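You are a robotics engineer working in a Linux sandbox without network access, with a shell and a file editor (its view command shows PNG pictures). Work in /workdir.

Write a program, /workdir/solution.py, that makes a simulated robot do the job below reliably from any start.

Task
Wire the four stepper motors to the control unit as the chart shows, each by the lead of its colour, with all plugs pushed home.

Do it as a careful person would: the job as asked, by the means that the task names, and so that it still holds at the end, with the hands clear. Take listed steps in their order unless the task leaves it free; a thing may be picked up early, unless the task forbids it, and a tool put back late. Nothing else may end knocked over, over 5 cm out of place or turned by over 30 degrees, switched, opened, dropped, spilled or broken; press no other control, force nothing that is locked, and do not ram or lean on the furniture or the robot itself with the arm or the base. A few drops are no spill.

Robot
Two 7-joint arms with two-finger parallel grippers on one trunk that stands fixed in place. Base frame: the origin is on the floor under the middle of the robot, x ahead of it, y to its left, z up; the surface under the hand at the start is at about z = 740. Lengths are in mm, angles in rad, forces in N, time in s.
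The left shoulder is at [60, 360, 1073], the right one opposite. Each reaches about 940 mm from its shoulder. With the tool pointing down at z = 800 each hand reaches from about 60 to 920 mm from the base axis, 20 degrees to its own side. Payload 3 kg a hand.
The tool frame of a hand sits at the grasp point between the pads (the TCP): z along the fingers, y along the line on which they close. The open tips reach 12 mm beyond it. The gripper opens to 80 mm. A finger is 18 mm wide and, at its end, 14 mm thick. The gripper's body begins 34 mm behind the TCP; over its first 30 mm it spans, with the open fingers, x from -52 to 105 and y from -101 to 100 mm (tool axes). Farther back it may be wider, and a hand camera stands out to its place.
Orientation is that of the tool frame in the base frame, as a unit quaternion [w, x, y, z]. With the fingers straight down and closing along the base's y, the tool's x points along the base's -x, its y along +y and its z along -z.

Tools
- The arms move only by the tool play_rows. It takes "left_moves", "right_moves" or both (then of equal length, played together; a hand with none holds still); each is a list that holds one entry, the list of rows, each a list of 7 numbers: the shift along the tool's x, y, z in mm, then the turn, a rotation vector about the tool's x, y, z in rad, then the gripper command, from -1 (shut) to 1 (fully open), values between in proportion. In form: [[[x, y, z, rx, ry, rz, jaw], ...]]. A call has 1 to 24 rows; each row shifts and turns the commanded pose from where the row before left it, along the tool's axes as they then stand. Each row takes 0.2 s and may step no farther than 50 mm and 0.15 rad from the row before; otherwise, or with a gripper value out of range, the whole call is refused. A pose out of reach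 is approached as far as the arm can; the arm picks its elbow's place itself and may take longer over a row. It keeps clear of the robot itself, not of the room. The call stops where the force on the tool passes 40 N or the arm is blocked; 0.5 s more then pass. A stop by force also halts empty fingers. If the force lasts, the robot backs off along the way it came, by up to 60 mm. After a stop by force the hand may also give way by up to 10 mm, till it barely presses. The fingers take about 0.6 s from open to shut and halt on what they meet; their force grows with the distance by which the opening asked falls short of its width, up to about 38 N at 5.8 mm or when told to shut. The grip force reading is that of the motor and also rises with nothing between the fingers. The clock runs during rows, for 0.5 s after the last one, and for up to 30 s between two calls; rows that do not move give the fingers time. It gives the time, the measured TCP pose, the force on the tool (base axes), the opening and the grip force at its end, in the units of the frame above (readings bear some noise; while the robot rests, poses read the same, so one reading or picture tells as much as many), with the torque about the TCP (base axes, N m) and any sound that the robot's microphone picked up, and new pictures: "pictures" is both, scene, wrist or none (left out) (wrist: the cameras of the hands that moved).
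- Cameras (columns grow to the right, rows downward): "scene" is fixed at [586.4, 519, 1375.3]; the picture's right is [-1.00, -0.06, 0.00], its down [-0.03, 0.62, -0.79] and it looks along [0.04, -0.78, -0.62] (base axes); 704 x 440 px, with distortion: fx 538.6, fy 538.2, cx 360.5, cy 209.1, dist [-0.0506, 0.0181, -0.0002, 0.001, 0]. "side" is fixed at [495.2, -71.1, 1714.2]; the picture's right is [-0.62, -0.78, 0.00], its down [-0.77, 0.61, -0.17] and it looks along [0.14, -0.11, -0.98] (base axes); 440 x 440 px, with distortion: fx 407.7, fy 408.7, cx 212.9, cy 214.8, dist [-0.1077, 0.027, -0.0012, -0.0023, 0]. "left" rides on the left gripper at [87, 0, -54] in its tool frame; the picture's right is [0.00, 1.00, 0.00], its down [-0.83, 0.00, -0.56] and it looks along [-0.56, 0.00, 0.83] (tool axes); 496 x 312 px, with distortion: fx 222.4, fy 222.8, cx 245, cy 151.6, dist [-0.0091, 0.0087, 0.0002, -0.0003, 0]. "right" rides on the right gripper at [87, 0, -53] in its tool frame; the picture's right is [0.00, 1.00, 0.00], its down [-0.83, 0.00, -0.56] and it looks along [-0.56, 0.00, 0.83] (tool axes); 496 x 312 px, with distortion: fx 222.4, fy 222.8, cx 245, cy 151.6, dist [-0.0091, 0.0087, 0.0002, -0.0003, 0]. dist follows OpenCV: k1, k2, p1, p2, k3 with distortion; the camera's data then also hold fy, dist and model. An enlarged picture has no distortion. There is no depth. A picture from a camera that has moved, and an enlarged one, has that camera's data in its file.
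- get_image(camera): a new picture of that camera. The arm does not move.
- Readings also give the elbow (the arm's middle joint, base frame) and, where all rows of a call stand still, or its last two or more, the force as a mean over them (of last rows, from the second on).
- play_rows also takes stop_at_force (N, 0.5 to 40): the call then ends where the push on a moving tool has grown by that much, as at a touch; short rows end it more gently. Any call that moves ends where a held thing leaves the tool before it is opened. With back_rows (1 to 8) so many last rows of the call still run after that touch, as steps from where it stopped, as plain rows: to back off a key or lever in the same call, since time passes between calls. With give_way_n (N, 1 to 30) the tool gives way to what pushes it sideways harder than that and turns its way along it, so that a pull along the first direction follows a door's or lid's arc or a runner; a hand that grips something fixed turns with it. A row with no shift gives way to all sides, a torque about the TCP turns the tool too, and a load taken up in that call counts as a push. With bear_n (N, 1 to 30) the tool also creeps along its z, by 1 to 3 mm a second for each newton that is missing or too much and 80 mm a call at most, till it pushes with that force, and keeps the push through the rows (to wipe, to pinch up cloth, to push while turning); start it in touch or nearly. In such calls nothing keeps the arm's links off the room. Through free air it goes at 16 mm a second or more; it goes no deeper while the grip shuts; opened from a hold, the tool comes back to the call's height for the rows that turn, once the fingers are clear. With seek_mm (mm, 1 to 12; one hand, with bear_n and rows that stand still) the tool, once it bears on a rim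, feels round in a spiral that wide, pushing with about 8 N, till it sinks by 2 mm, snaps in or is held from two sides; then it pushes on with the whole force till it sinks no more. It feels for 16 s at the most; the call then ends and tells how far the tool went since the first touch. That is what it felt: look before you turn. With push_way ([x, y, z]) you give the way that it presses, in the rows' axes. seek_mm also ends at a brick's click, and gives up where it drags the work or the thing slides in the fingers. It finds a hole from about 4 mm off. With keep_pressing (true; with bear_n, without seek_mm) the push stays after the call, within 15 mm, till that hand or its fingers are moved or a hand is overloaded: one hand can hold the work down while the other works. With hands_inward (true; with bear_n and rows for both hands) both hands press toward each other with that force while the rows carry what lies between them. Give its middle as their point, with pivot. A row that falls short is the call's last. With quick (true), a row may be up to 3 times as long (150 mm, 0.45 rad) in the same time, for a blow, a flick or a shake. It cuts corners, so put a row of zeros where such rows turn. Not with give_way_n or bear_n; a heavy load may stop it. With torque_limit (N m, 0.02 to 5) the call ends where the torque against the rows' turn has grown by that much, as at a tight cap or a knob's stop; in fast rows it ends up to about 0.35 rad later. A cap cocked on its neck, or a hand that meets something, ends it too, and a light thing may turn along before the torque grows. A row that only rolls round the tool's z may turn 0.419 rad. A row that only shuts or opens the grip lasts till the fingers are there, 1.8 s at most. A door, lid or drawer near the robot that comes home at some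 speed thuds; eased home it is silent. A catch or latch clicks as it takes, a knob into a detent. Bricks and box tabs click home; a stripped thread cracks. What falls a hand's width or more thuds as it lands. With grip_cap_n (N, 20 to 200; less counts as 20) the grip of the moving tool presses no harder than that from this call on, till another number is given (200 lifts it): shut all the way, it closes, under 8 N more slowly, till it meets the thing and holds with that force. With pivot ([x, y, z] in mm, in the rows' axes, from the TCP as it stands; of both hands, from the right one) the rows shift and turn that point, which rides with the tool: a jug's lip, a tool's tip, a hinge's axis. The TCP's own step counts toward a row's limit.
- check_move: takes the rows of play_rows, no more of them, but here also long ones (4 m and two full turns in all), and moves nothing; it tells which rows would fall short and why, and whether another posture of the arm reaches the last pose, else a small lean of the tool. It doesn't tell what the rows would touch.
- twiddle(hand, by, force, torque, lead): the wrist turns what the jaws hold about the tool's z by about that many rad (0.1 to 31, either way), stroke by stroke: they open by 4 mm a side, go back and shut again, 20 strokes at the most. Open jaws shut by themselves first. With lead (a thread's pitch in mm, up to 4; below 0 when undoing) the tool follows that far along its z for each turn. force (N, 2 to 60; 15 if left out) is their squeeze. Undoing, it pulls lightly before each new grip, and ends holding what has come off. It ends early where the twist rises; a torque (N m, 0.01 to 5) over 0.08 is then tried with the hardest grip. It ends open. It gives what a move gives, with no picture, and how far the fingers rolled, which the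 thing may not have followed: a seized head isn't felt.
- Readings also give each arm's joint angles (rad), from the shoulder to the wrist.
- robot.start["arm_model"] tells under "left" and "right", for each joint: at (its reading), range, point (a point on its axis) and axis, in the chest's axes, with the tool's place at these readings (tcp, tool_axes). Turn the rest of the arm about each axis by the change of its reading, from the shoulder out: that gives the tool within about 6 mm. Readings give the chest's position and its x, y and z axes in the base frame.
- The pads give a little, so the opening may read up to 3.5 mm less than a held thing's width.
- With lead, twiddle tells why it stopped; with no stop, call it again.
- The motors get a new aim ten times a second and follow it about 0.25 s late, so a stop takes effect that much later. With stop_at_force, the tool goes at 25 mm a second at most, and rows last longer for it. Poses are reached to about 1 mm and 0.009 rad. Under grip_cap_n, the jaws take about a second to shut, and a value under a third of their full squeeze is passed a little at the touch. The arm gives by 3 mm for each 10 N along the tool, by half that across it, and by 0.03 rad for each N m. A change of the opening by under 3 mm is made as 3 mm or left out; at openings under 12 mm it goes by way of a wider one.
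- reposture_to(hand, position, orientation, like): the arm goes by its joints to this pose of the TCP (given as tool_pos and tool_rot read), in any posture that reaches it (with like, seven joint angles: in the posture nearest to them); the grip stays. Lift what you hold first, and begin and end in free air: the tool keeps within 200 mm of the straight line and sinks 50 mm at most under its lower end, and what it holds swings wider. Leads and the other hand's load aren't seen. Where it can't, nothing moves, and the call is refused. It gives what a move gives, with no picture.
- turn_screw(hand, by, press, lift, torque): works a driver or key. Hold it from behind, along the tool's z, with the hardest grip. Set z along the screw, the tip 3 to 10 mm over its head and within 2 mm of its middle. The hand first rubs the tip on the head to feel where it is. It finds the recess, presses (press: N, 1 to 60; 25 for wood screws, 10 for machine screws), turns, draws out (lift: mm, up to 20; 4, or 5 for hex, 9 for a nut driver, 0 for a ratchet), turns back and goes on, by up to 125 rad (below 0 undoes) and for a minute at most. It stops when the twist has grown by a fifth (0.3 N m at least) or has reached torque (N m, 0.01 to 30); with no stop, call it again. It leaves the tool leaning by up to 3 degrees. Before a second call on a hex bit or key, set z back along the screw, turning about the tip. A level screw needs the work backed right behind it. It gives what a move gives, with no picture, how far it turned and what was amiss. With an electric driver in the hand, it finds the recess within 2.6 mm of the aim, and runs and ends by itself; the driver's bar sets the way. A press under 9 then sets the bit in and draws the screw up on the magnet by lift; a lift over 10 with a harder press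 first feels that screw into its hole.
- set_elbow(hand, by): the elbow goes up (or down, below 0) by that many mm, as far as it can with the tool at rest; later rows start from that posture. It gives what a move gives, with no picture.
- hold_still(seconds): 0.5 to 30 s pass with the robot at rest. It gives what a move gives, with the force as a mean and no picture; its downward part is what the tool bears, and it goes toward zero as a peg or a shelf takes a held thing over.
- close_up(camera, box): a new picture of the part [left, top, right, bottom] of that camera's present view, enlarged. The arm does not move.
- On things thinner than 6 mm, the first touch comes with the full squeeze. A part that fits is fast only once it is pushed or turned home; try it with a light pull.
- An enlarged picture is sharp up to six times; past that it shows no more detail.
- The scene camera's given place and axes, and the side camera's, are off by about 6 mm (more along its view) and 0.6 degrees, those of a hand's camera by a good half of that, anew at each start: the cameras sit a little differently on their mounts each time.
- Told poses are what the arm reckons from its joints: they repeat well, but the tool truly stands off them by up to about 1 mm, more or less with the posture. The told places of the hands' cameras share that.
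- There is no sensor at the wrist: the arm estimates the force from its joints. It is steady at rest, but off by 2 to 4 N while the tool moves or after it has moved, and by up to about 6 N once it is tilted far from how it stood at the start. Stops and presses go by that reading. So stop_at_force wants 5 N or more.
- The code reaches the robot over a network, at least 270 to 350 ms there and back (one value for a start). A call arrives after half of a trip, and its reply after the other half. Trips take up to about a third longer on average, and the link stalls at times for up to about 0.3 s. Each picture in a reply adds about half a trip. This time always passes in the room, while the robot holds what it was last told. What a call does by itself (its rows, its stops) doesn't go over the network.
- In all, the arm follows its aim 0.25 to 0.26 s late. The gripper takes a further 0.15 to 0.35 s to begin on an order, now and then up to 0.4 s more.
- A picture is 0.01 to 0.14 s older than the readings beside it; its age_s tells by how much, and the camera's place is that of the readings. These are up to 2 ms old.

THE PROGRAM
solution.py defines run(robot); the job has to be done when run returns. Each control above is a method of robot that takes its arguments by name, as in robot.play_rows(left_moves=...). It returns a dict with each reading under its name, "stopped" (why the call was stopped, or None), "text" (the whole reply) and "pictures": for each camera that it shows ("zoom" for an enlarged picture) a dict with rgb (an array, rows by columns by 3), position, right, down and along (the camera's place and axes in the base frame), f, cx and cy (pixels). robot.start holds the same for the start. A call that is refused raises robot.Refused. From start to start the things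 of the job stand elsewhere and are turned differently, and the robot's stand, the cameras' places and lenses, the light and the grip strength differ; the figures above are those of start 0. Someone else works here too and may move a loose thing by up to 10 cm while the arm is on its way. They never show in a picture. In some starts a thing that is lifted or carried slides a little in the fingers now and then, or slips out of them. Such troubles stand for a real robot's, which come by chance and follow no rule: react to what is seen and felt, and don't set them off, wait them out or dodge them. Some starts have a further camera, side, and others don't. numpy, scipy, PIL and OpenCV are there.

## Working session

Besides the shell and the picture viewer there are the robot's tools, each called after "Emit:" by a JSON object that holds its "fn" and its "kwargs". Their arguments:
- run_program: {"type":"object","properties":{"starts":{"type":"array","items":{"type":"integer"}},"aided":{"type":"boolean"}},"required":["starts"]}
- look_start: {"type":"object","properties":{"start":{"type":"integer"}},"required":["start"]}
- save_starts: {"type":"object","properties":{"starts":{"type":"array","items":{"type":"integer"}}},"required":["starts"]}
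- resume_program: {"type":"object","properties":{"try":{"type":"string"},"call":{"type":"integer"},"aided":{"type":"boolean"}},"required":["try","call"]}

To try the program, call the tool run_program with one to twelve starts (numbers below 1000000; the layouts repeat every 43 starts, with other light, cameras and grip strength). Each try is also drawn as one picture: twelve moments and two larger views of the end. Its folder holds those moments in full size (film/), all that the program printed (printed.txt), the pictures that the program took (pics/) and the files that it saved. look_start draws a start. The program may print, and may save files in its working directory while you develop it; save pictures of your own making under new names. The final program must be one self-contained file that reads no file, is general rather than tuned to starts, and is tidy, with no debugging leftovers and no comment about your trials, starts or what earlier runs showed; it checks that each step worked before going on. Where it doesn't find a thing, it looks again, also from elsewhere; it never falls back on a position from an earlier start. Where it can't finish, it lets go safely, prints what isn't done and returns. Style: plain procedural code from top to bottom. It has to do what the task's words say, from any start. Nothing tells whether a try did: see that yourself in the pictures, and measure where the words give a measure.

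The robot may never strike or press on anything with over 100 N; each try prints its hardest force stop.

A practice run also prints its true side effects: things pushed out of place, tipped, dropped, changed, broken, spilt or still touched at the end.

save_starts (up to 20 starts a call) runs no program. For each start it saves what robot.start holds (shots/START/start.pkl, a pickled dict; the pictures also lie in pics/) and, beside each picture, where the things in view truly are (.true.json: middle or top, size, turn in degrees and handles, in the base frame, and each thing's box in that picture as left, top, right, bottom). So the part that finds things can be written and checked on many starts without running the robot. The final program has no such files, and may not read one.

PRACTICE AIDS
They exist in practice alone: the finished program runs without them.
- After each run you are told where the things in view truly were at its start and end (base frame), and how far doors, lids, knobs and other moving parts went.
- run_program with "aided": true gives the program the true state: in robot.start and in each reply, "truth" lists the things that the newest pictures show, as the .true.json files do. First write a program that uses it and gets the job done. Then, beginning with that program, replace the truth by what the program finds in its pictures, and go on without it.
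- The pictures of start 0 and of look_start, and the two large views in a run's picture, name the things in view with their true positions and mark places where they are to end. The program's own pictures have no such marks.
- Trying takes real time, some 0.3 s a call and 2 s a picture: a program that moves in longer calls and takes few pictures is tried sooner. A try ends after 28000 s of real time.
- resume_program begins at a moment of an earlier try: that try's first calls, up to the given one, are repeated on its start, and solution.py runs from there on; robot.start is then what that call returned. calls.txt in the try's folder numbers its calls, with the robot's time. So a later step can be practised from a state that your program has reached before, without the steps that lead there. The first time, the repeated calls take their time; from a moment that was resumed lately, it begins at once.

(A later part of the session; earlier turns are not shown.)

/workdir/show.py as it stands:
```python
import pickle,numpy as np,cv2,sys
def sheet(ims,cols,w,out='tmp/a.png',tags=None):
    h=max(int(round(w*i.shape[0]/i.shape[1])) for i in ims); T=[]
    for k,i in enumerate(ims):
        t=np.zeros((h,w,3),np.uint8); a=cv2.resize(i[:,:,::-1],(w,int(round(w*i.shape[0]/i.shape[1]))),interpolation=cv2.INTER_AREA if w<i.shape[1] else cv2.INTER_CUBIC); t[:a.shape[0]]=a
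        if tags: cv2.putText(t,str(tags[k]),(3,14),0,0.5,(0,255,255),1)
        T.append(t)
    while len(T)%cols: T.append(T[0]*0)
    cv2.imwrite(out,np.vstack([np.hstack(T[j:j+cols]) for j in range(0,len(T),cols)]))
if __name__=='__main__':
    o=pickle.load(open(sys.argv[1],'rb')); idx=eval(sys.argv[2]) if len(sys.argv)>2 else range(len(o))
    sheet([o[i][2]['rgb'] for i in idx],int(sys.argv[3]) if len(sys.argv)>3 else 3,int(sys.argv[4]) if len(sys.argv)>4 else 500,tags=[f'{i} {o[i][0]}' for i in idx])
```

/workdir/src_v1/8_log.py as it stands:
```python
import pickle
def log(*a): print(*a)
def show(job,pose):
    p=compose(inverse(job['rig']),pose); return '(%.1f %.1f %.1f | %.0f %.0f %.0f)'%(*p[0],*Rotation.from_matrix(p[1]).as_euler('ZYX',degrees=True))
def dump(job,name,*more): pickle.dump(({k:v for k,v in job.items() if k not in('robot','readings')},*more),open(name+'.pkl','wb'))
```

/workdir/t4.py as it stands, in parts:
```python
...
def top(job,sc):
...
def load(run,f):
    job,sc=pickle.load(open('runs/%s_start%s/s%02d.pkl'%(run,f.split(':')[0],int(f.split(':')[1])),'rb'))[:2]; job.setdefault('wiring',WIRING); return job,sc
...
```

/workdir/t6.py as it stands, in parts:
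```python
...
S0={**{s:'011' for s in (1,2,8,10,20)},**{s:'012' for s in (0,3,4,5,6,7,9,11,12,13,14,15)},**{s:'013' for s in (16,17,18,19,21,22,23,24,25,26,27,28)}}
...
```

```bash
cd /workdir && cat src/7_handling.py src/8_log.py
```

```text
# ---------------------------------------------------------------- picking, dragging and plugging

PLUG_CORNERS = np.vstack([lattice((-26, 0), (-8, 8), (-6.5, 6.5)), [[NOSE_LENGTH, 0, 0]]])


def see_plug(job, hand, colour, plug):
    """A loose plug's exact pose from close by, or None where it isn't there any more."""
    view = look_closely(job, hand, to_base(plug, PLUG_CORNERS), 9)
    fits = [fit_plug([view], colour, (plug[0], plug[1] @ turn("x", roll)), (3, 3, 2, 20, 10, 10), (5, 3, 2, 1, .5), .5)
            for roll in (0, 90)]
    pose, body_share, _ = max(fits, key=lambda fit: 2 * fit[1] + fit[2])
    log('  see',['%.2f %.2f'%f[1:] for f in fits],show(job,pose))
    return upright(pose) if body_share > .5 else None


def see_held_plug(view, colour, held):
    """The pose of the held plug in tool axes, or None where no plug is seen between the fingers."""
    pose, body_share, nose_share = fit_plug([view], colour, compose(view["tool"], held), (4, 1, 3, 4, 8, 4),
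                                            (3, 2, 1, .6, .4), .5)
    held = compose(inverse(view["tool"]), pose)
    log('  held',held[0].round(1),Rotation.from_matrix(FINGERS_DOWN@held[1]).as_rotvec(degrees=True).round(1),round(body_share,2),round(nose_share,2))
    return held if body_share > .4 else None


def see_socket(job, hand, colour, held, socket):
    """The held plug's pose in tool axes and the socket's pose, both from one picture; None for what isn't seen."""
    guess = socket_pose(job, socket)
    points = np.vstack([to_base(compose(tool_pose(job, hand), held), PLUG_CORNERS), to_base(guess, lattice((0,), (-7, 7), (-5, 5)))])
    view = look_closely(job, hand, points, 3)
    pose, (share,) = fit_pose(guess, (1, 3, 3, .2, .2, .2),
                              lambda at, reach: rim_edges(view, at, reach, socket not in PORT_Y), (3.5, 2, 1, .5), .5)
    log('  socket',to_local(guess,pose[0]).round(1),round(share,2))
    return see_held_plug(view, colour, held), pose if share > .6 else None


def see_seated_plug(job, hand, colour, guess):
    """Where the plug in a socket is, seen from over it, or None."""
    view = look_closely(job, hand, to_base(guess, PLUG_CORNERS), 6)
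    pose, body_share, _ = fit_plug([view], colour, guess, (4, 1, .7, 3, 3, 3), (3, 2, 1, .5), .5)
    log('  seated',to_local(guess,pose[0]).round(1),show(job,pose),round(body_share,2))
    return pose if body_share > .5 else None


def come_down(job, hand, tool, width):
    """Lower the open fingers to a grasp, feeling the way at the end. Returns how far short they stay."""
    job["tried"].append(tool[0])
    aim_jaws(job, hand, width)
    move(job, {hand: [raised(tool, CLEAR_HEIGHT), (tool[0] + 20 * UP, tool[1])]}, speed=70., settle=2)
    if move(job, {hand: [(tool[0] + 5 * UP, tool[1])]}, speed=20., stop_at_force=8):
        move(job, {hand: [tool]}, speed=7., settle=1, stop_at_force=6)
    log('  down',(tool_pose(job,hand)[0]-tool[0]).round(1),force(job,hand),(job['readings']['stopped'] or '')[:60])
    return tool_pose(job, hand)[0][2] - tool[0][2]


def let_go(job, hand, width):
    """Open the fingers a little and take the hand straight up."""
    set_jaws(job, hand, width)
    move(job, {hand: [raised(tool_pose(job, hand), CLEAR_HEIGHT)]}, speed=60., settle=2)


def put_down(job, hand):
    """Lay whatever the hand holds on the table, away from the rig."""
    place, rotation = tool_pose(job, hand)
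    x, y, height = to_local(job["rig"], place)
    clear = to_base(job["rig"], [min(x, -110.), y, height])
    move(job, {hand: [(clear, rotation), (np.append(clear[:2], TABLE_Z + 36), rotation)]}, speed=50.)
    move(job, {hand: [(np.append(clear[:2], TABLE_Z + 19), rotation)]}, speed=12., stop_at_force=6)
    let_go(job, hand, 26)


def drag_clear(job, step):
    """Pinch a cable and draw its plug over the table."""
    hand, end, index, path = step["hand"], step["end"], step["index"], step["path"]
    aim_jaws(job, hand, 44)
    travel(job, hand, raised(path[0], CLEAR_HEIGHT), settle=2)
    piece = end["cable"][index - 2:index + 3]
    view = look_closely(job, hand, piece, 15)
    spots = project(view, piece[:, None] + lattice(*[np.arange(-4, 5)] * 2, (0,)))
    if sample(np.float32(colour_masks(view)[end["colour"]]), spots).max(axis=1).mean() < .7:
        log('  cable not seen')
        job["tried"].append(path[0][0])
        return
    come_down(job, hand, (path[0][0] - .5 * UP, path[0][1]), PINCH_OPENING)
    set_jaws(job, hand, 0)
    log('  pinch',opening(job,hand))
    if .6 < opening(job, hand) < 5.5:
        lift = DRAG_LIFT * UP
        move(job, {hand: [(place + lift, rotation) for place, rotation in path] + [(path[-1][0] + 4 * UP, path[-1][1])]}, speed=60.)
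        log('  dragged',opening(job,hand),force(job,hand),job['readings']['stopped'])
    let_go(job, hand, PINCH_OPENING)


def pick(job, scene, step):
    """Grip a loose plug and lift it. Returns its pose in tool axes, or None."""
    hand, end = step["hand"], step["end"]
    aim_jaws(job, hand, 44)
    travel(job, hand, raised(step["tool"], max(CLEAR_HEIGHT, step["tool"][0][2] - TABLE_Z + 45)), settle=2)
    plug = see_plug(job, hand, end["colour"], end["plug"])
    grip = {} if plug is None else best_grip(job, scene, end, plug, step["socket"], [hand])
    if "tool" not in grip:
        job["tried"].append(step["tool"][0])
        return None
    log('  grasp',round(grip['cost'],1),show(job,(grip['tool'][0],grip['tool'][1]@FINGERS_DOWN)))
    if come_down(job, hand, grip["tool"], grip["width"]) < 4:
        set_jaws(job, hand, 0)
    log('  shut',opening(job,hand),job['readings'][hand+'_grasp_force'])
    if not 14 < opening(job, hand) < 16.5:
        let_go(job, hand, grip["width"])
        return None
    tool = tool_pose(job, hand)
    held = held_pose(tool, plug)
    away = tool[0] - 16 * in_mouth(job, plug, step["socket"]) * job["rig"][1][:, 0], tool[1]
    move(job, {hand: [away, raised(away, CLEAR_HEIGHT)]}, speed=60., settle=1)
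    held = see_held_plug(look_closely(job, hand, to_base(compose(tool_pose(job, hand), held), PLUG_CORNERS), 4), end["colour"], held)
    if held is None:
        put_down(job, hand)
    return held


def push_along(job, hand, held, distance, **options):
    """Move the held plug slowly along its nose. Returns whether nothing stopped it."""
    count = int(abs(distance) / 1.5) + 1
    row = [*(held[1][:, 0] * distance / count).tolist(), 0., 0., 0., job["jaw"][hand]]
    return play(job, {hand: [row] * count + still_rows(job, hand, 1)}, **options)


def depth_in(job, hand, held, mouth):
    return to_local(mouth, compose(tool_pose(job, hand), held)[0])[0]


def push_home(job, hand, held, mouth):
    """Feed the nose into the mouth and push till the plug snaps in, then ease off. Returns whether it did."""
    move(job, {hand: [tool_for(mouth, held, [-13.5, 0, 0])]}, speed=25., settle=3)
    pre=to_local(mouth, compose(tool_pose(job, hand), held)[0]).round(1)
    free = push_along(job, hand, held, 6.5, stop_at_force=10)
    log('  enter',pre,free,round(depth_in(job, hand, held, mouth),1),force(job,hand))
    if not free and depth_in(job, hand, held, mouth) < -8.5:
        play(job, {hand: still_rows(job, hand, 2)}, bear_n=10, seek_mm=3, push_way=held[1][:, 0].tolist())
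        log('  seek',to_local(mouth, compose(tool_pose(job, hand), held)[0]).round(1),job['readings']['text'][-200:])
        if depth_in(job, hand, held, mouth) < -8.5:
            return False
    aim = depth_in(job, hand, held, mouth)
    for goal in (4., 7., 10.):
        free = push_along(job, hand, held, goal - aim)
        snapped, aim = "snap" in job["readings"]["text"], goal
        log('  push',goal,free,snapped,to_local(mouth, compose(tool_pose(job, hand), held)[0]).round(1),force(job,hand))
        if snapped or not free:
            break
    if free:
        push_along(job, hand, held, min(0., depth_in(job, hand, held, mouth) + .7 - aim))
    return snapped


def plug_in(job, scene, step):
    """Take a loose plug to its socket, push it home and let go."""
    hand, colour, socket = step["hand"], step["end"]["colour"], step["socket"]
    held = pick(job, scene, step)
    if held is None:
        return
    travel(job, hand, tool_for(socket_pose(job, socket), held, [-24, 0, -7]), speed=110., settle=3)
    for offset in ([-24, 0, -7], [-28, 0, -11], [-22, 0, -7]):
        if np.linalg.norm(tool_for(socket_pose(job, socket), held, offset)[0] - tool_pose(job, hand)[0]) > 3:
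            move(job, {hand: [tool_for(socket_pose(job, socket), held, offset)]}, speed=25., settle=3)
        held, mouth = see_socket(job, hand, colour, held, socket)
        if held is None:
            break
        if mouth is None:
            continue
        snapped = push_home(job, hand, held, mouth)
        if snapped or depth_in(job, hand, held, mouth) > -6:
            let_go(job, hand, 26)
            plug = see_seated_plug(job, hand, colour, mouth)
            if snapped if plug is None else to_local(mouth, plug[0])[0] > (-2.5 if snapped else -1.2):
                job["plugged"][socket] = {"colour": colour, "hand": hand, "from": tool_pose(job, hand), "plug": plug}
            return
        push_along(job, hand, held, -16 - depth_in(job, hand, held, mouth))
    put_down(job, hand)


import pickle,os
def log(*a):
    if os.path.exists('src'): print(*a)
    else: print(*a,file=open('log.txt','a'))
def show(job,pose):
    p=compose(inverse(job['rig']),pose); return '(%.0f %.0f %.0f|%.0f %.0f %.0f)'%(*p[0],*Rotation.from_matrix(p[1]).as_euler('ZYX',degrees=True))
def dump(job,name,sc): pickle.dump(({k:v for k,v in job.items() if k not in('robot','readings')},dict(sc,views=[{k:v for k,v in w.items() if k!='layers'} for w in sc['views']])),open(name+'.pkl','wb'))
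```

```bash
cd /workdir && cat dev_dangle.py && cat t4.py t5.py t6.py lg.py dev.py && ls runs | tail -20 && nproc && free -g
```

```text
def run(robot):
    job=new_job(robot); job['socket_y']=dict(PORT_Y,**dict(zip('ZXEY',MOTOR_Y)))
    job['wiring']={'red':('X','M1'),'green':('Y','M2'),'blue':('Z','M3'),'yellow':('E','M4')}
    find_cameras_and_rig(job)
    scene=survey(job); dump(job,'s00',scene)
    end=[e for e in scene['ends'] if e['colour']=='yellow' and socket_for(job,scene,e)=='E'][0]
    step=dict(best_grip(job,scene,end,end['plug'],'E',['right']),end=end,socket='E')
    R=lambda x,y,z,yaw,tilt=11: compose(job['rig'],(np.array([x,y,z],float),hand_rotation(yaw,tilt)))
    move(job,{'left':[R(-150,150,230,-90,40)]})
    held=pick(job,scene,step)
    P=[]
    def snap(): P.append(robot.get_image(camera='left')['pictures']['left']['rgb']); log(len(P),show(job,compose(tool_pose(job,'right'),held)),force(job,'right'))
    def go(*a,**k): move(job,{'right':[R(*a)]},speed=80,settle=3); snap()
    if held is not None:
        snap()
        go(-120,-200,180,60); go(-120,-220,280,30); go(-120,-220,360,0); go(-120,-220,440,0)
        go(-160,-120,440,-80); go(-160,-120,380,-80); go(-160,-150,340,-80); go(-160,-210,280,-80); go(-150,-260,200,-60); go(-110,-240,130,-20); go(-60,-150,80,0)
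        socket='E'
        travel(job,'right',tool_for(socket_pose(job, socket), held, [-24, 0, -7]), speed=110., settle=3)
        held, mouth = see_socket(job, 'right', 'yellow', held, socket)
        push_home(job,'right',held,mouth); let_go(job,'right',26); job['plugged']['E']={}
    pickle.dump(P,open('P.pkl','wb'))
    move(job,{'left':[rest_pose('left')]})
    scene=survey(job); dump(job,'s01',scene)
from dev import *
import sys,warnings; warnings.simplefilter('ignore')
WIRING={'red':('X','M1'),'green':('Y','M2'),'blue':('Z','M3'),'yellow':('E','M4')}
def ortho(job,views,z=3):
    g=to_base(job['rig'],lattice(np.arange(20,-270,-1.),np.arange(380,-400,-1.),(z,))).reshape(290,780,3)
    S=[]
    for v in views:
        p=project(v,g); im=cv2.remap(balanced(v),np.float32(p[...,0]),np.float32(p[...,1]),cv2.INTER_LINEAR); im[~visible(v,p)]=np.nan; S.append(im)
    return np.uint8(np.clip(np.nan_to_num(np.nanmedian(S,axis=0))*75,0,255))
COL=dict(red=(255,120,120),green=(120,255,120),blue=(140,170,255),yellow=(255,255,120))
def top(job,sc):
    im=ortho(job,sc['views']); px=lambda P:np.int32(np.stack([380-to_local(job['rig'],P)[...,1],20-to_local(job['rig'],P)[...,0]],-1))
    for c in LEADS:
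        if len(sc['cables'][c]): cv2.polylines(im,[px(sc['cables'][c])],False,COL[c],1)
    for e in sc['ends']:
        cv2.polylines(im,[px(to_base(e['plug'],[[10,0,0],[0,8,0],[-26,8,0],[-26,-8,0],[0,-8,0]]))],True,(255,255,255) if e['seen'] else (255,0,255),1)
    for t in sc['things']: cv2.circle(im,px(t).tolist(),4,(255,0,255),1)
    for s in job['plugged']: cv2.circle(im,px(socket_pose(job,s)[0]).tolist(),6,(255,255,255),-1)
    return im
def load(run,f):
    job,sc=pickle.load(open('runs/%s_start%s/s%02d.pkl'%(run,f.split(':')[0],int(f.split(':')[1])),'rb'))[:2]; job.setdefault('wiring',WIRING); return job,sc
if __name__=='__main__':
  ims=[]; redo='-r' in sys.argv; A=[a for a in sys.argv[2:] if a[0]!='-']
  for f in A:
    job,sc=load(sys.argv[1],f); t=time.time()
    if redo: sc=read_scene(job,sc['views']); print(f,round(time.time()-t,1))
    ims.append(top(job,sc))
  sheet(ims,2 if len(A)<9 else 3,780 if len(A)<9 else 560,tags=A)
from t4 import *
for f in sys.argv[2:]:
    job,sc=load(sys.argv[1],f); job.setdefault('tried',[])
    if 'ends' not in sc: sc=read_scene(job,sc['views'])
    t=time.time(); st=choose_step(job,sc); print(f,round(time.time()-t,1),st and (st['socket'],st['hand'],'path' in st,round(st['cost'],1)))
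from t4 import *
S0={**{s:'011' for s in (1,2,8,10,20)},**{s:'012' for s in (0,3,4,5,6,7,9,11,12,13,14,15)},**{s:'013' for s in (16,17,18,19,21,22,23,24,25,26,27,28)}}
def dense(c,n=4):
    t=np.arange(0,len(c)-1,1/n); return np.column_stack([np.interp(t,np.arange(len(c)),c[:,k]) for k in range(3)])
def gap_depth(views,colour,piece):
    """how well the colour shows along the piece at its worst"""
    vals=[]
    for v in views:
        p=project(v,piece)
        if not visible(v,p).all(): continue
        n=(p[-1]-p[0])@[[0,1],[-1,0]]; n/=np.linalg.norm(n)
        ch=balanced(v)@CHROMA[colour]
        prof=np.max([sample(ch,p+k*n) for k in np.arange(-2.5,2.6,.5)],axis=0)
        vals.append(prof.min()/max(np.median(prof),.05))
    return np.mean(vals) if vals else 1,len(vals)
if __name__=='__main__':
  ims=[];tags=[]
  for s in sorted(S0):
    job,sc=load(S0[s],'%d:0'%s)
    C={c:dense(sc['cables'][c]) for c in LEADS if len(sc['cables'][c])}
    for a,b in itertools.combinations(C,2):
        D=np.linalg.norm(C[a][:,None,:2]-C[b][None,:,:2],axis=2)
        lab,n=ndimage.label(D<2.5,np.ones((3,3)))
        for i,j in ndimage.minimum_position(D,lab,range(1,n+1)):
            ga=gap_depth(sc['views'],a,C[a][max(i-10,0):i+11]); gb=gap_depth(sc['views'],b,C[b][max(j-10,0):j+11])
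            top=a if ga[0]>gb[0] else b
            print(s,a,b,to_local(job['rig'],C[a][i]).round(),'dz',round(C[a][i,2]-C[b][j,2],1),np.round([ga[0],gb[0]],2),ga[1],top)
            v=max((v for v in sc['views'] if visible(v,project(v,C[a][i]))),key=lambda v:pixels_per_mm(v,C[a][i]))
            p=project(v,C[a][i]); im=cv2.getRectSubPix(v['rgb'],(32,32),tuple(map(float,p)))
            ims.append(cv2.resize(im,(160,160),interpolation=cv2.INTER_CUBIC)); tags.append('%d %s'%(s,top))
  sheet(ims,8,160,tags=tags)
import sys,re
# compact log: lg.py RUN start [start...]  (-v: keep planner lines)
run=sys.argv[1]; V='-v' in sys.argv
for s in [a for a in sys.argv[2:] if a[0]!='-']:
    st,_,rng=s.partition(':'); print('####',st); n=0; out=[]
    lo,hi=map(int,rng.split('-')) if rng else (0,99)
    for l in open('runs/%s_start%s/log.txt'%(run,st)):
        l=l.rstrip()
        if l.startswith('=='): n=int(l.split()[1]); out.append([n,'']); continue
        if not out: continue
        t=l.split()
        if not t: continue
        f=lambda x:[float(v) for v in re.findall(r'-?\d+\.?\d*',x)]
        if l.startswith('   '):
            if V: out[-1][1]+='\n     '+l.strip()
            continue
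        if t[0]=='DO': out[-1][1]+=('\n   ' if V else '')+' '.join(t[1:]); continue
        if t[0] in('see','held','socket','elbow','elbow->','chest','stopped'):
            if t[0]=='elbow->' and abs(int(t[1]))>30: out[-1][1]+=' ELBOW '+t[1]
            if t[0]=='see' and abs(f(l)[-1])>25: out[-1][1]+=' SIDE'+l[l.index('('):]
            if t[0]=='held' and f(l)[-2]<.6: out[-1][1]+=' HELD?'+l[6:]
            continue
        if t[0]=='down' and abs(f(l)[2])<1.6: continue
        if t[0]=='shut' and 14.8<float(t[1])<15.4: continue
        if t[0]=='enter' and 'True' in l: continue
        if t[0]=='push' and t[1:4]==['4.0','True','True']: continue
        if t[0]=='seated': out[-1][1]+=' seated %.1f'%f(l)[0]; continue
        if t[0]=='seek': out[-1][1]+=' seek'; continue
        if t[0]=='STOP': l=l[:230] if V else re.sub(r'stopped in row \d+|the commanded pose.*','',l[:130])
        if t[0]=='down': l=l[:l.index(']')+1]
        out[-1][1]+=' | '+re.sub(r' +',' ',l.strip())
    for n,l in out:
        if lo<=n<=hi and l: print(n,l)
import glob,pickle,json,numpy as np,cv2,time
exec(''.join(open(f).read() for f in sorted(glob.glob('src/[1-8]*.py'))))
from lib import quatR
from show import sheet
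from geo import loadpic
def start_views(i,cal=True):
    d=pickle.load(open(f'shots/{i}/start.pkl','rb')); V=[]
    for h in HANDS:
        v=dict(d['pictures'][h]); v['tool']=(np.array(d[h+'_tool_pos']),quatR(d[h+'_tool_rot'])); v['grey']=table_grey(v)
        e=camera_error(v,d[h+'_grip_width']); v['err']=e
        if e is not None: v['position']=v['position']+v['tool'][1]@e
        V.append(v)
    return V
def draw(view,pose,shapes,im=None,col=(255,0,255)):
    im=view['rgb'].copy() if im is None else im
    for s in shapes: cv2.polylines(im,[(outline(view,pose,s,5)[2]*16).astype(np.int32)],True,col,1,cv2.LINE_AA,4)
    return im
012_start4
012_start5
012_start6
012_start7
012_start9
013_start16
013_start17
013_start18
013_start19
013_start21
013_start22
013_start23
013_start24
013_start25
013_start26
013_start27
013_start28
014_start13
014_start28
014_start4
2
               total        used        free      shared  buff/cache   available
Mem:               3           0           3           0           0           3
Swap:              0           0           0
```

View /workdir/start0/pics/000_scene.png

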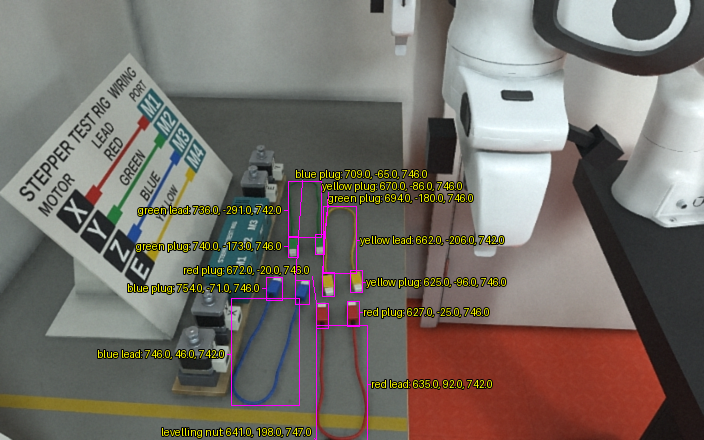

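```bash
cd /workdir && python3 t4.py 014 4:0 4:1 28:0 28:1 13:0 && cat runs/014_start4/log.txt | head -40
```

```text
  elbow right -86 [-0.042, 0.833, 0.562, 1.658, -0.291, 0.799, -1.574]
  elbow-> -37 [0.202, 0.756, 0.278, 1.663, 0.017, 0.777, -1.754]
  see ['1.00 1.00', '0.51 0.45'] (-132 -7 5|124 -0 0)
  grasp 0.2 (-123 -20 13|124 -11 0)
  down [ 0.5 -0.3  0.7] [-0.3  0.9 -1. ] 
  shut 15.0 46.9
  held [-14.6   0.1  11.7] [ 0.1 11.5  0.1] 0.76 1.0
1 (-133 -7 69|124 0 0) [-0.3  0.8 -2.1]
2 (-112 -185 172|60 0 0) [-0.9 -0.7 -1.2]
3 (-105 -212 271|30 0 -0) [ 0.2 -0.4 -1.6]
4 (-104 -221 352|0 0 0) [-0.2 -1.  -1.6]
5 (-103 -219 431|0 0 0) [-2.  -0.6 -1.2]
6 (-156 -137 431|-80 0 -0) [-1.9 -0.9 -2.5]
7 (-157 -136 371|-80 1 0) [-1.6 -0.9 -1.7]
8 (-158 -167 332|-80 1 0) [ 0.2 -0.5 -1.6]
9 (-157 -227 272|-80 0 -0) [ 0.5 -1.2 -0.9]
10 (-142 -274 191|-60 1 0) [-1.8 -0.3 -0.8]
11 (-95 -246 121|-20 1 -0) [-0.9  0.2 -0.6]
12 (-43 -150 71|-0 1 0) [-1.2 -0.9 -0.5]
  socket [-0.8 -0.4 -1.6] 1.0
  held [-14.8  -0.1  11.5] [ 0.4  8.7 -0.4] 0.87 1.0
  enter [-13.4  -0.5   0.2] True -7.8 [-5.6 -1.5  0.8]
  push 4.0 True True [ 0.4  0.5 -0.1] [-18.4  -1.6   1.8]
  elbow left 57 [-0.403, 0.342, 0.668, 2.035, -0.223, 0.949, 0.382]
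  elbow-> 25 [-0.087, 0.286, 0.335, 2.04, -0.08, 0.932, 0.283]
  elbow left 41 [0.164, 0.483, 0.384, 1.761, -0.143, 1.025, 0.597]
  elbow-> 41 [0.164, 0.483, 0.384, 1.763, -0.143, 1.025, 0.597]
```

View /workdir/tmp/a.png

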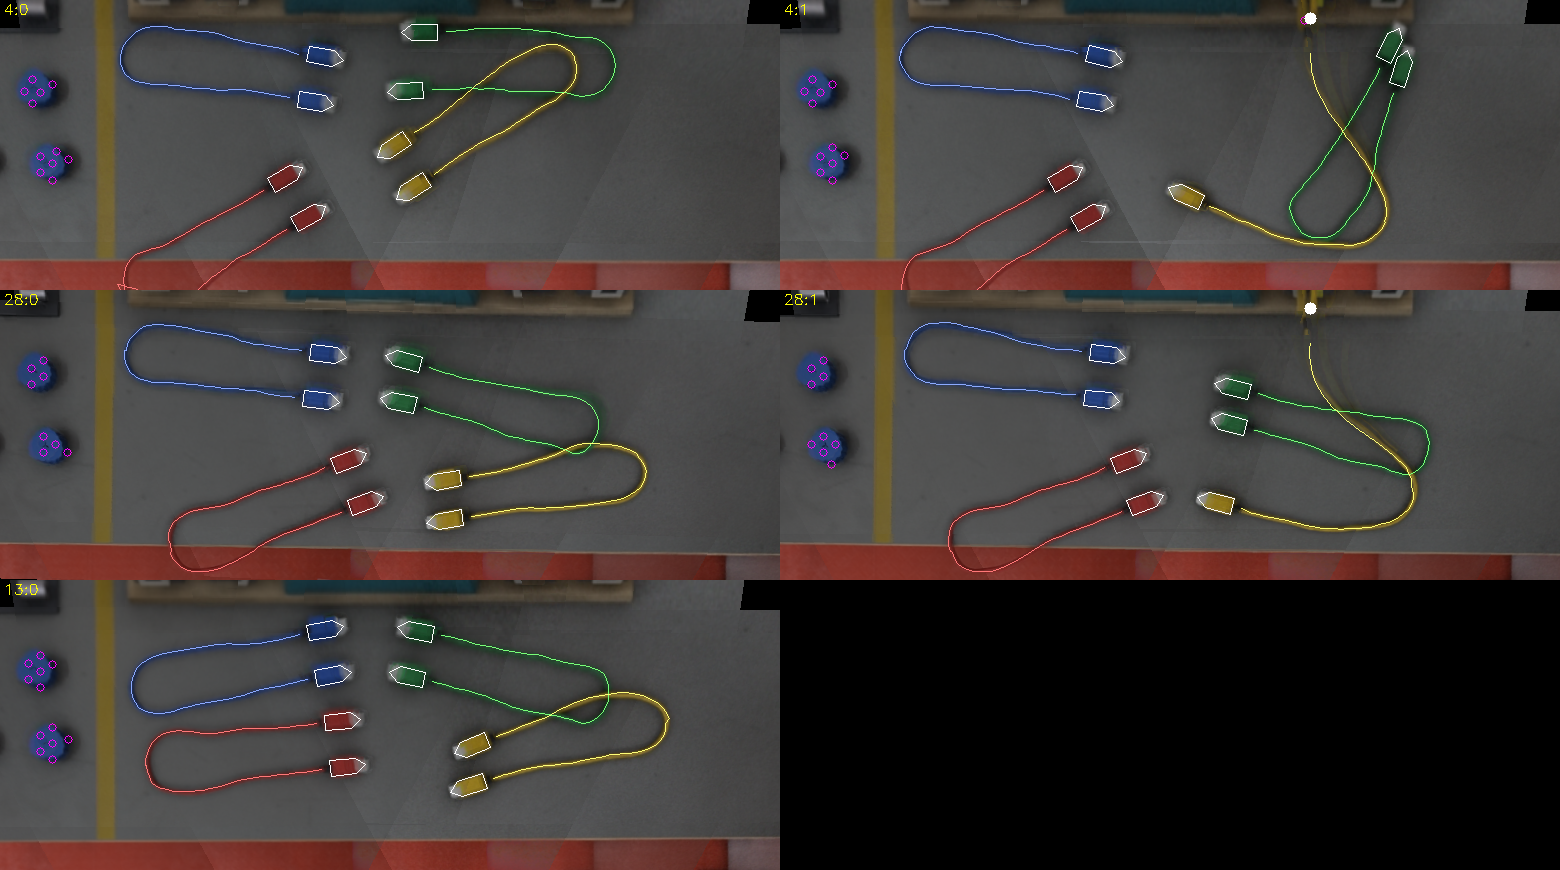

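```bash
cd /workdir && python3 -c "
import pickle
from show import sheet
P=pickle.load(open('runs/014_start4/P.pkl','rb'))
sheet(P,4,390,tags=[str(i+1) for i in range(len(P))])
"; cat runs/014_start13/log.txt | head -30
```

```text
  elbow right -76 [-0.133, 0.67, 0.506, 1.916, -0.213, 0.649, -1.503]
  elbow-> -52 [-0.005, 0.634, 0.374, 1.92, -0.065, 0.639, -1.597]
  see ['1.00 1.00', '0.52 0.45'] (-149 -85 5|112 -0 0)
  grasp 0.4 (-143 -99 13|112 -11 0)
  down [ 0.2 -0.3  0.3] [-0.7 -0.4 -0.2] 
  shut 15.1 45.8
  STOP 42.3 stopped in row 8 (right hand): the held thing left the tool; the commanded pose is now the measured one [('right', [-0.038, 0.646, 0.4, 1.911, -0.056, 0.648, -1.623], [640.4, -127.6, 819.8])]
  held [-12.1  -0.2   7.3] [-0.4 17.  -0.2] 0.48 0.0
1 (-148 -87 74|112 5 -0) [ 0.4 -0.4 -0.1]
2 (-113 -189 175|60 6 -0) [ 0.1 -1.1 -1.2]
3 (-109 -213 275|30 6 -1) [ 1.5 -1.  -0.5]
4 (-106 -220 355|-0 6 -0) [-0.3 -0.8 -2. ]
5 (-107 -220 435|-0 6 -0) [-0.6 -2.2 -2.5]
6 (-158 -134 435|-80 6 -0) [-0.5 -0.5 -0.3]
7 (-158 -133 376|-80 6 -0) [-0.5 -0.5 -1. ]
8 (-158 -164 335|-80 6 -0) [-0.9 -0.6 -0.5]
9 (-158 -223 275|-80 6 -0) [ 0.4  0.6 -0.2]
10 (-143 -272 195|-61 6 -1) [-0.5 -1.6 -0.6]
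11 (-98 -244 125|-20 6 -0) [-1.  -1.2 -0.7]
12 (-47 -151 74|-0 6 -1) [ 0.2 -1.3 -0.7]
  elbow right -40 [0.077, 0.745, 0.185, 1.752, -0.456, 0.398, 0.595]
  elbow-> -40 [0.079, 0.744, 0.183, 1.754, -0.456, 0.398, 0.595]
  socket [ 0.1 -1.  -1.3] 0.42
  held [-12.6  -0.2   7.1] [ 0.1 11.5 -0.2] 0.42 0.0
```

View /workdir/tmp/a.png

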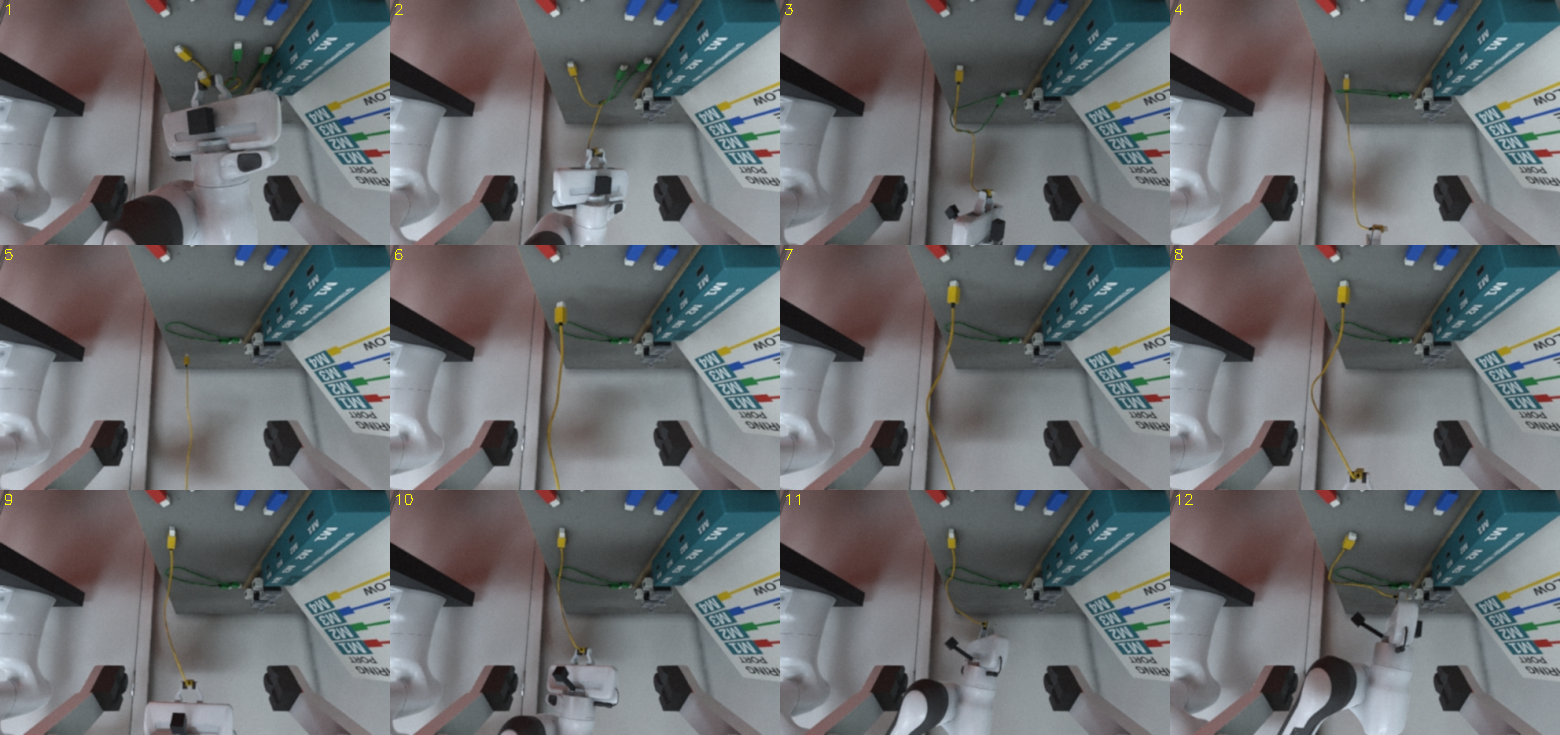

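```bash
cd /workdir && python3 -c "import mujoco" ; which gcc cc g++; cat > t7.py <<'E'
from t6 import *
A=[int(a) for a in sys.argv[1:]] or sorted(S0)
ims=[top(*load(S0[s],'%d:0'%s))[:,:720] for s in A]
sheet(ims,4,400,tags=[str(s) for s in A])
E
python3 t7.py
```

```text
which: no gcc in (/usr/local/sbin:/usr/local/bin:/usr/sbin:/usr/bin:/sbin:/bin)
which: no cc in (/usr/local/sbin:/usr/local/bin:/usr/sbin:/usr/bin:/sbin:/bin)
which: no g++ in (/usr/local/sbin:/usr/local/bin:/usr/sbin:/usr/bin:/sbin:/bin)
```

View /workdir/tmp/a.png

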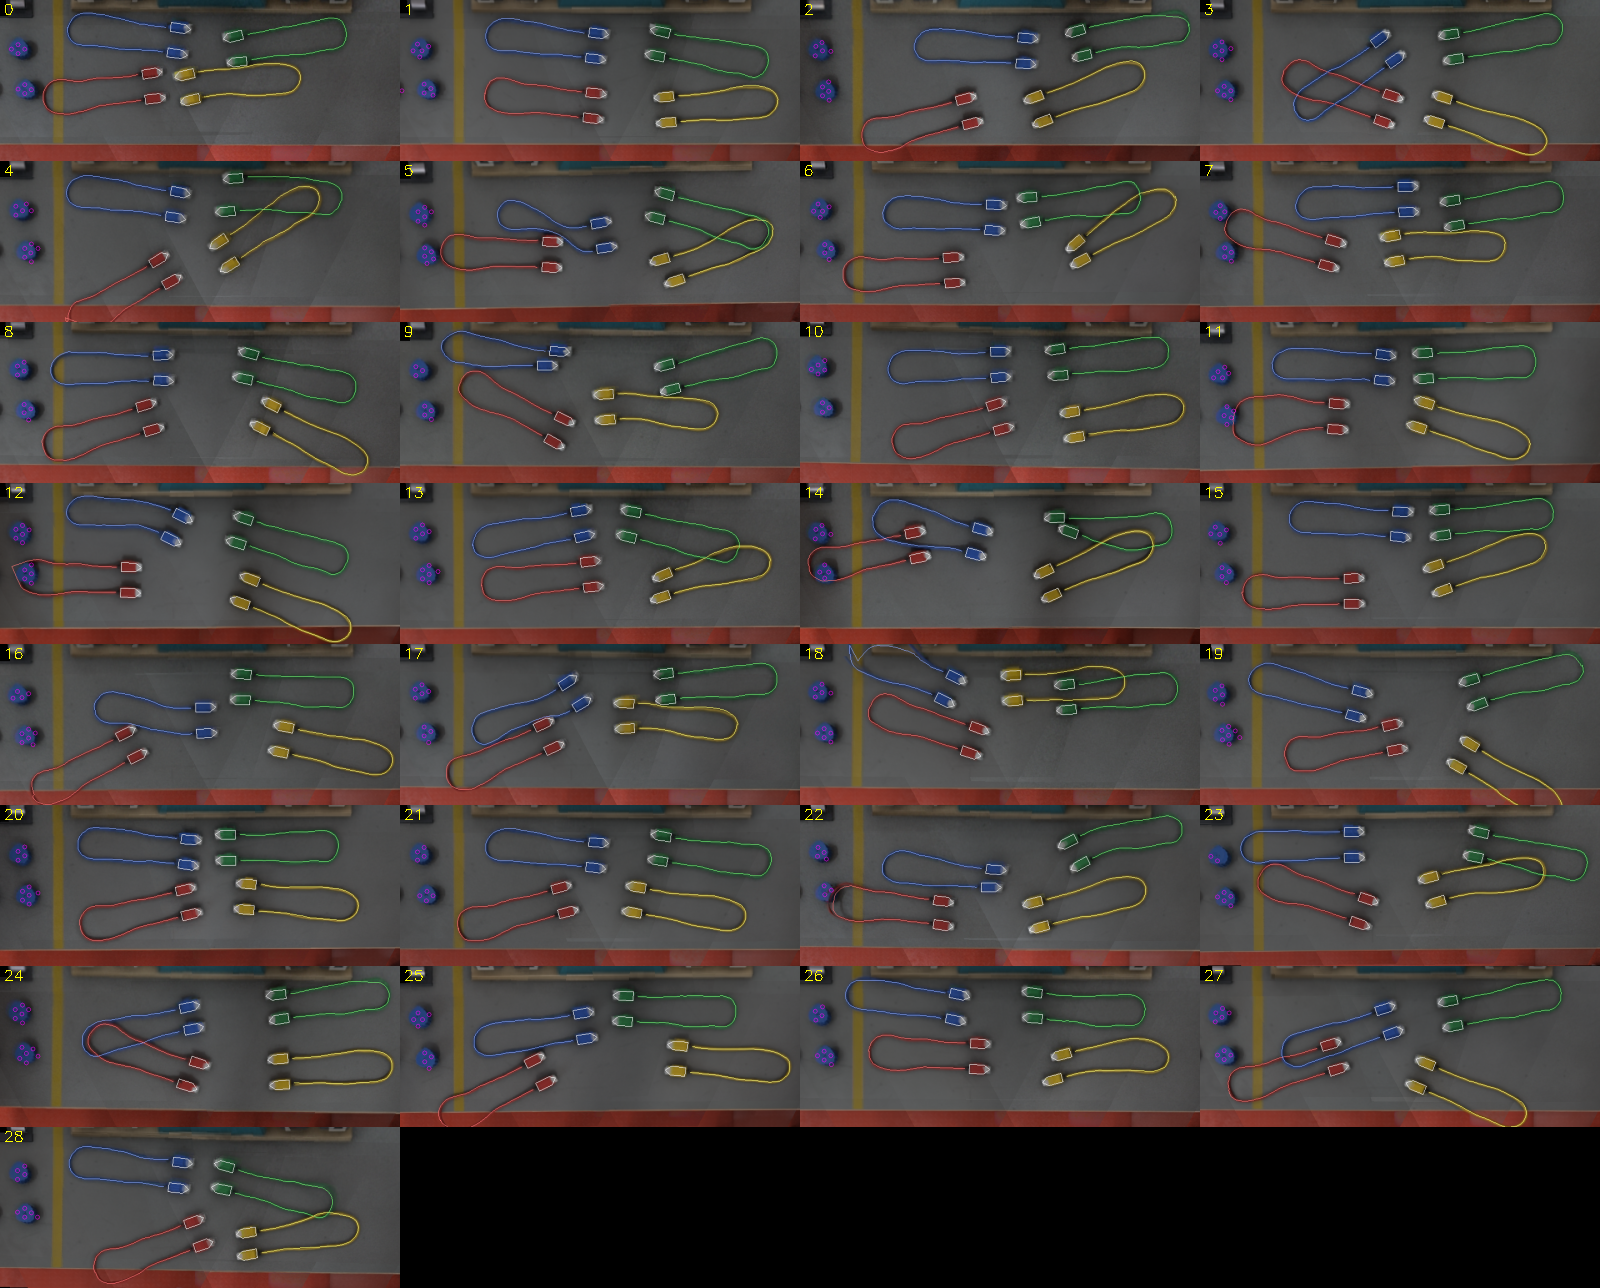

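```bash
cd /workdir && python3 lg.py 012 4 6 | cut -c1-260; python3 t4.py 012 4:1 4:2 4:3 4:4 4:5 4:6 6:1 6:2 6:3 6:4 6:5 6:6
```

```text
#### 4
0 plug yellow E right 10.0 ELBOW -38 | grasp 0.3 (-123 -20 13|124 -11 0) | enter [-13.9 -0.6 0.8] False -10.3 [-1.1 -0.1 -0.8] seek seated -0.3
1 plug red X left 10.5 | grasp 0.2 (-159 98 13|-59 -12 -0) seated 1.2
2 plug green M2 right 23.9 | grasp 9.9 (-65 -76 17|64 -18 -8) seated -0.0
3 plug blue M3 left 26.6 ELBOW 50 | grasp 11.5 (-83 73 18|-82 -24 9) seated -0.3
4 drag blue Z left 11.5 | pinch 2.1 | dragged 2.0 [-0.3 -1.2 1.1] None
5 plug blue Z left 0.5 | grasp 0.2 (-71 103 13|8 -12 -0) seated 0.5
6 plug yellow M4 right 45.0 | grasp 0.4 (-154 -13 13|78 -11 0) seated -0.5
7 drag red M1 left 56.5 | pinch 2.0 | dragged 2.0 [-0.5 -0.4 1.2] None
8 plug red M1 left 45.2 ELBOW 38 | grasp 0.3 (-125 85 13|-76 -12 -0) seated -0.9
#### 6
0 plug red X left 10.1 ELBOW 47 | grasp 0.4 (-154 112 12|-87 -12 -0) seated 1.1
1 plug blue M3 left 18.8 | grasp 4.2 (-105 38 14|-95 -12 4) seated 0.3
2 drag blue Z right 13.0 | pinch 2.3 | dragged 2.3 [ 0.6 -1.2 1.4] None
3 plug blue Z left 0.7 | grasp 1.0 (-68 61 12|22 -12 0) seated 1.3
4 plug yellow E right 23.3 | grasp 10.1 (-126 -118 12|130 -9 -0) | down [ 0.8 0.4 10.5] | shut 22.1 0.0
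5 plug green M2 right 23.5 | grasp 10.4 (-92 -39 17|91 -5 -12) seated -0.3
6 drag yellow E right 31.7 | pinch 2.3 | dragged 2.3 [-0.7 0.3 3. ] None
7 plug yellow E right 15.0 | grasp 4.2 (-118 -126 12|94 -11 0) ELBOW 41 seated 0.9
8 plug yellow M4 right 45.0 | grasp 0.1 (-172 -98 12|89 -11 0) ELBOW 37 seated 0.3
9 drag green Y right 43.3 | pinch 2.0 | dragged 2.0 [ 1.8 -1.1 0.9] None | STOP 526.9 (right hand): the force on the tool passed its limit at 69 N (the readings are from after the stop); | STOP 529.4 (right hand): the force on the tool passed its limit at 54 N
10 plug red M1 left 46.4 | STOP 543.6 (right hand): the force on the tool passed its limit at 44 N (the readings are from after the stop); ELBOW 53 | STOP 552.7 (right hand): the force on the tool passed its limit at 46 N (the readings are from after the stop)
11 plug red M1 left 46.4 | STOP 566.0 (right hand): the force on the tool passed its limit at 46 N (the readings are from after the stop); ELBOW 60 | grasp 0.5 (-201 109 12|-89 -12 -0) seated 0.2 | STOP 606.2 (right hand): the force on the tool passed its limi
12 plug green Y right 0.6 SIDE(-102 -169 3|38 40 104)
13 drag green Y right 12.0 ELBOW 60 | pinch 1.7 | dragged 1.7 [-0.4 -1.1 0.1] None
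14 plug green Y right 0.6 ELBOW -41 | grasp 0.0 (-98 -223 22|135 9 -0) | down [ 0.4 -0. 2.7] | shut 0.0 30.1
15 plug green Y right 7.7 SIDE(-109 -182 8|53 -1 111)
16 drag green Y right 8.0 | pinch 2.6 | dragged 2.6 [ 0.2 -1.5 -0.6] None
17 plug green Y right 1.4 SIDE(-93 -205 6|36 -1 90)
18 drag green Y right 6.4 | pinch 2.6 | dragged 2.6 [-0.6 -0.5 -1.5] None
19 drag green Y right 7.4 | pinch 2.3 | dragged 2.0 [-1.3 -1. -0.9] None
```

View /workdir/tmp/a.png

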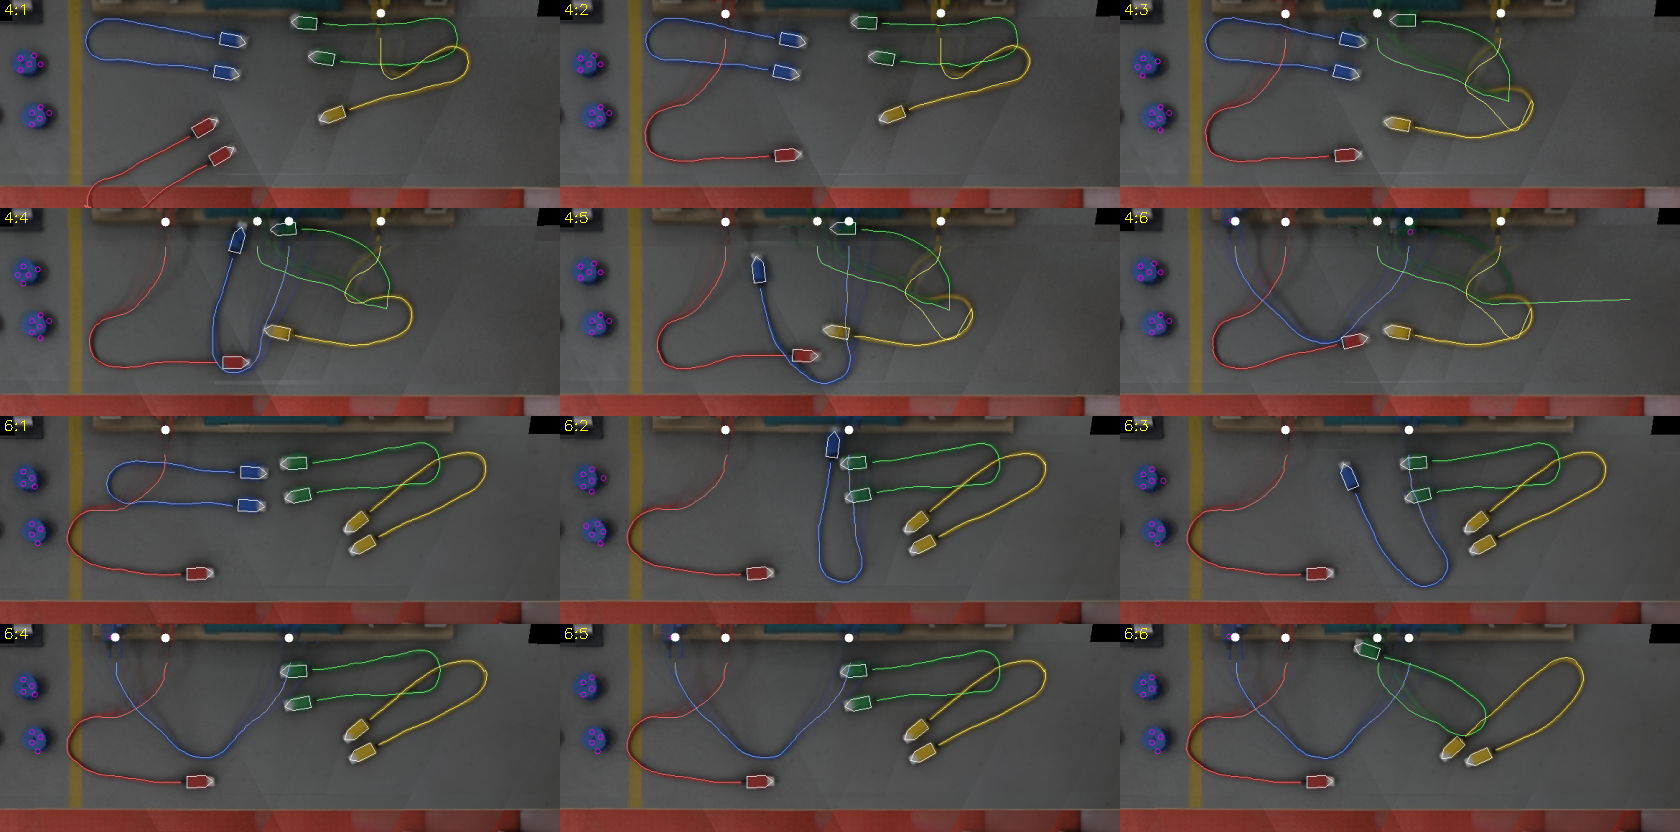

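```bash
cd /workdir && python3 lg.py 013 18 | cut -c1-200; python3 t4.py 013 18:1 18:2 18:3 18:4 18:5 18:6 18:7 18:8 18:9 18:10 18:11 18:12 26:1 26:2 26:3
```

```text
#### 18
0 plug red X left 10.7 | grasp 0.0 (-128 66 13|-108 -12 -0) | shut 15.4 34.9 ELBOW -42 seated 1.4
1 plug blue M3 left 24.0 | grasp 7.9 (-79 129 18|-119 -11 12) | STOP 101.0 (left hand): the held thing left the tool; HELD? [-15.    0.1  15.1] [-4.7 11.2 -3. ] 0.04 0.0 ELBOW -58 ELBOW -34
2 plug green Y right 22.6 ELBOW -36
3 plug green M2 right 23.9 | grasp 8.3 (-98 -105 17|97 -11 -8) | shut 15.4 34.9 seated 0.7
4 plug green Y right 0.3 | grasp 1.8 (-54 -91 13|-10 -11 0) | shut 15.4 34.9 seated 0.7
5 plug blue M3 left 57.1 | grasp 49.2 (-70 94 19|-93 -10 12) | down [0.7 0. 3.5] | shut 14.7 34.5 | push 4.0 True False [-1.3 0.2 -0.3] [-11.5 2.3 -0.1] | push 7.0 True False [-1. 0.2 -0.3] [-11. -0.6
6 plug blue Z left 4.1 | grasp 4.1 (-27 85 16|9 -18 -4) | shut 15.4 35.3 seated 1.3
7 drag red M1 right 58.4 ELBOW -49 | pinch 2.4 | dragged 2.4 [ 1.7 0.9 -0.6] None
8 drag yellow E right 60.8 | down [1.7 0.7 6. ] | pinch 0.0
9 drag yellow E right 62.8 | down [ 2.6 -1.1 6.1] | pinch 0.0
10 drag yellow E right 62.4 | down [0.7 0.2 4.9] | pinch 0.0
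11 drag yellow E right 60.8 | down [0.1 0.4 4.7] | pinch 0.0
12 drag yellow E right 55.4 | down [ 0.4 0.1 11.7] | pinch 0.0
13 drag yellow E right 54.7 ELBOW 42 | down [ 2.5 -1.3 5.9] | pinch 0.0
14 drag yellow E right 63.3 ELBOW 43 | down [1.1 0.3 6.1] | pinch 0.0
15 drag yellow E right 63.2 ELBOW 35 | down [ 2.2 0.8 32.8] | pinch 0.0
16 drag yellow E right 61.4 ELBOW 44 | down [-0. -0.5 10.1] | pinch 0.0
17 drag yellow E right 62.8 | down [ 2.1 -0.2 5.5] | pinch 0.0
18 plug yellow M4 right 75.1 | grasp 24.8 (-84 8 17|97 -0 -12) | down [ 0.4 0.7 12.1] | shut 24.0 0.0
19 plug yellow M4 right 82.9 | grasp 34.5 (-81 6 18|86 -5 -12) | down [1.4 0.1 3.3] | shut 4.4 35.2
```

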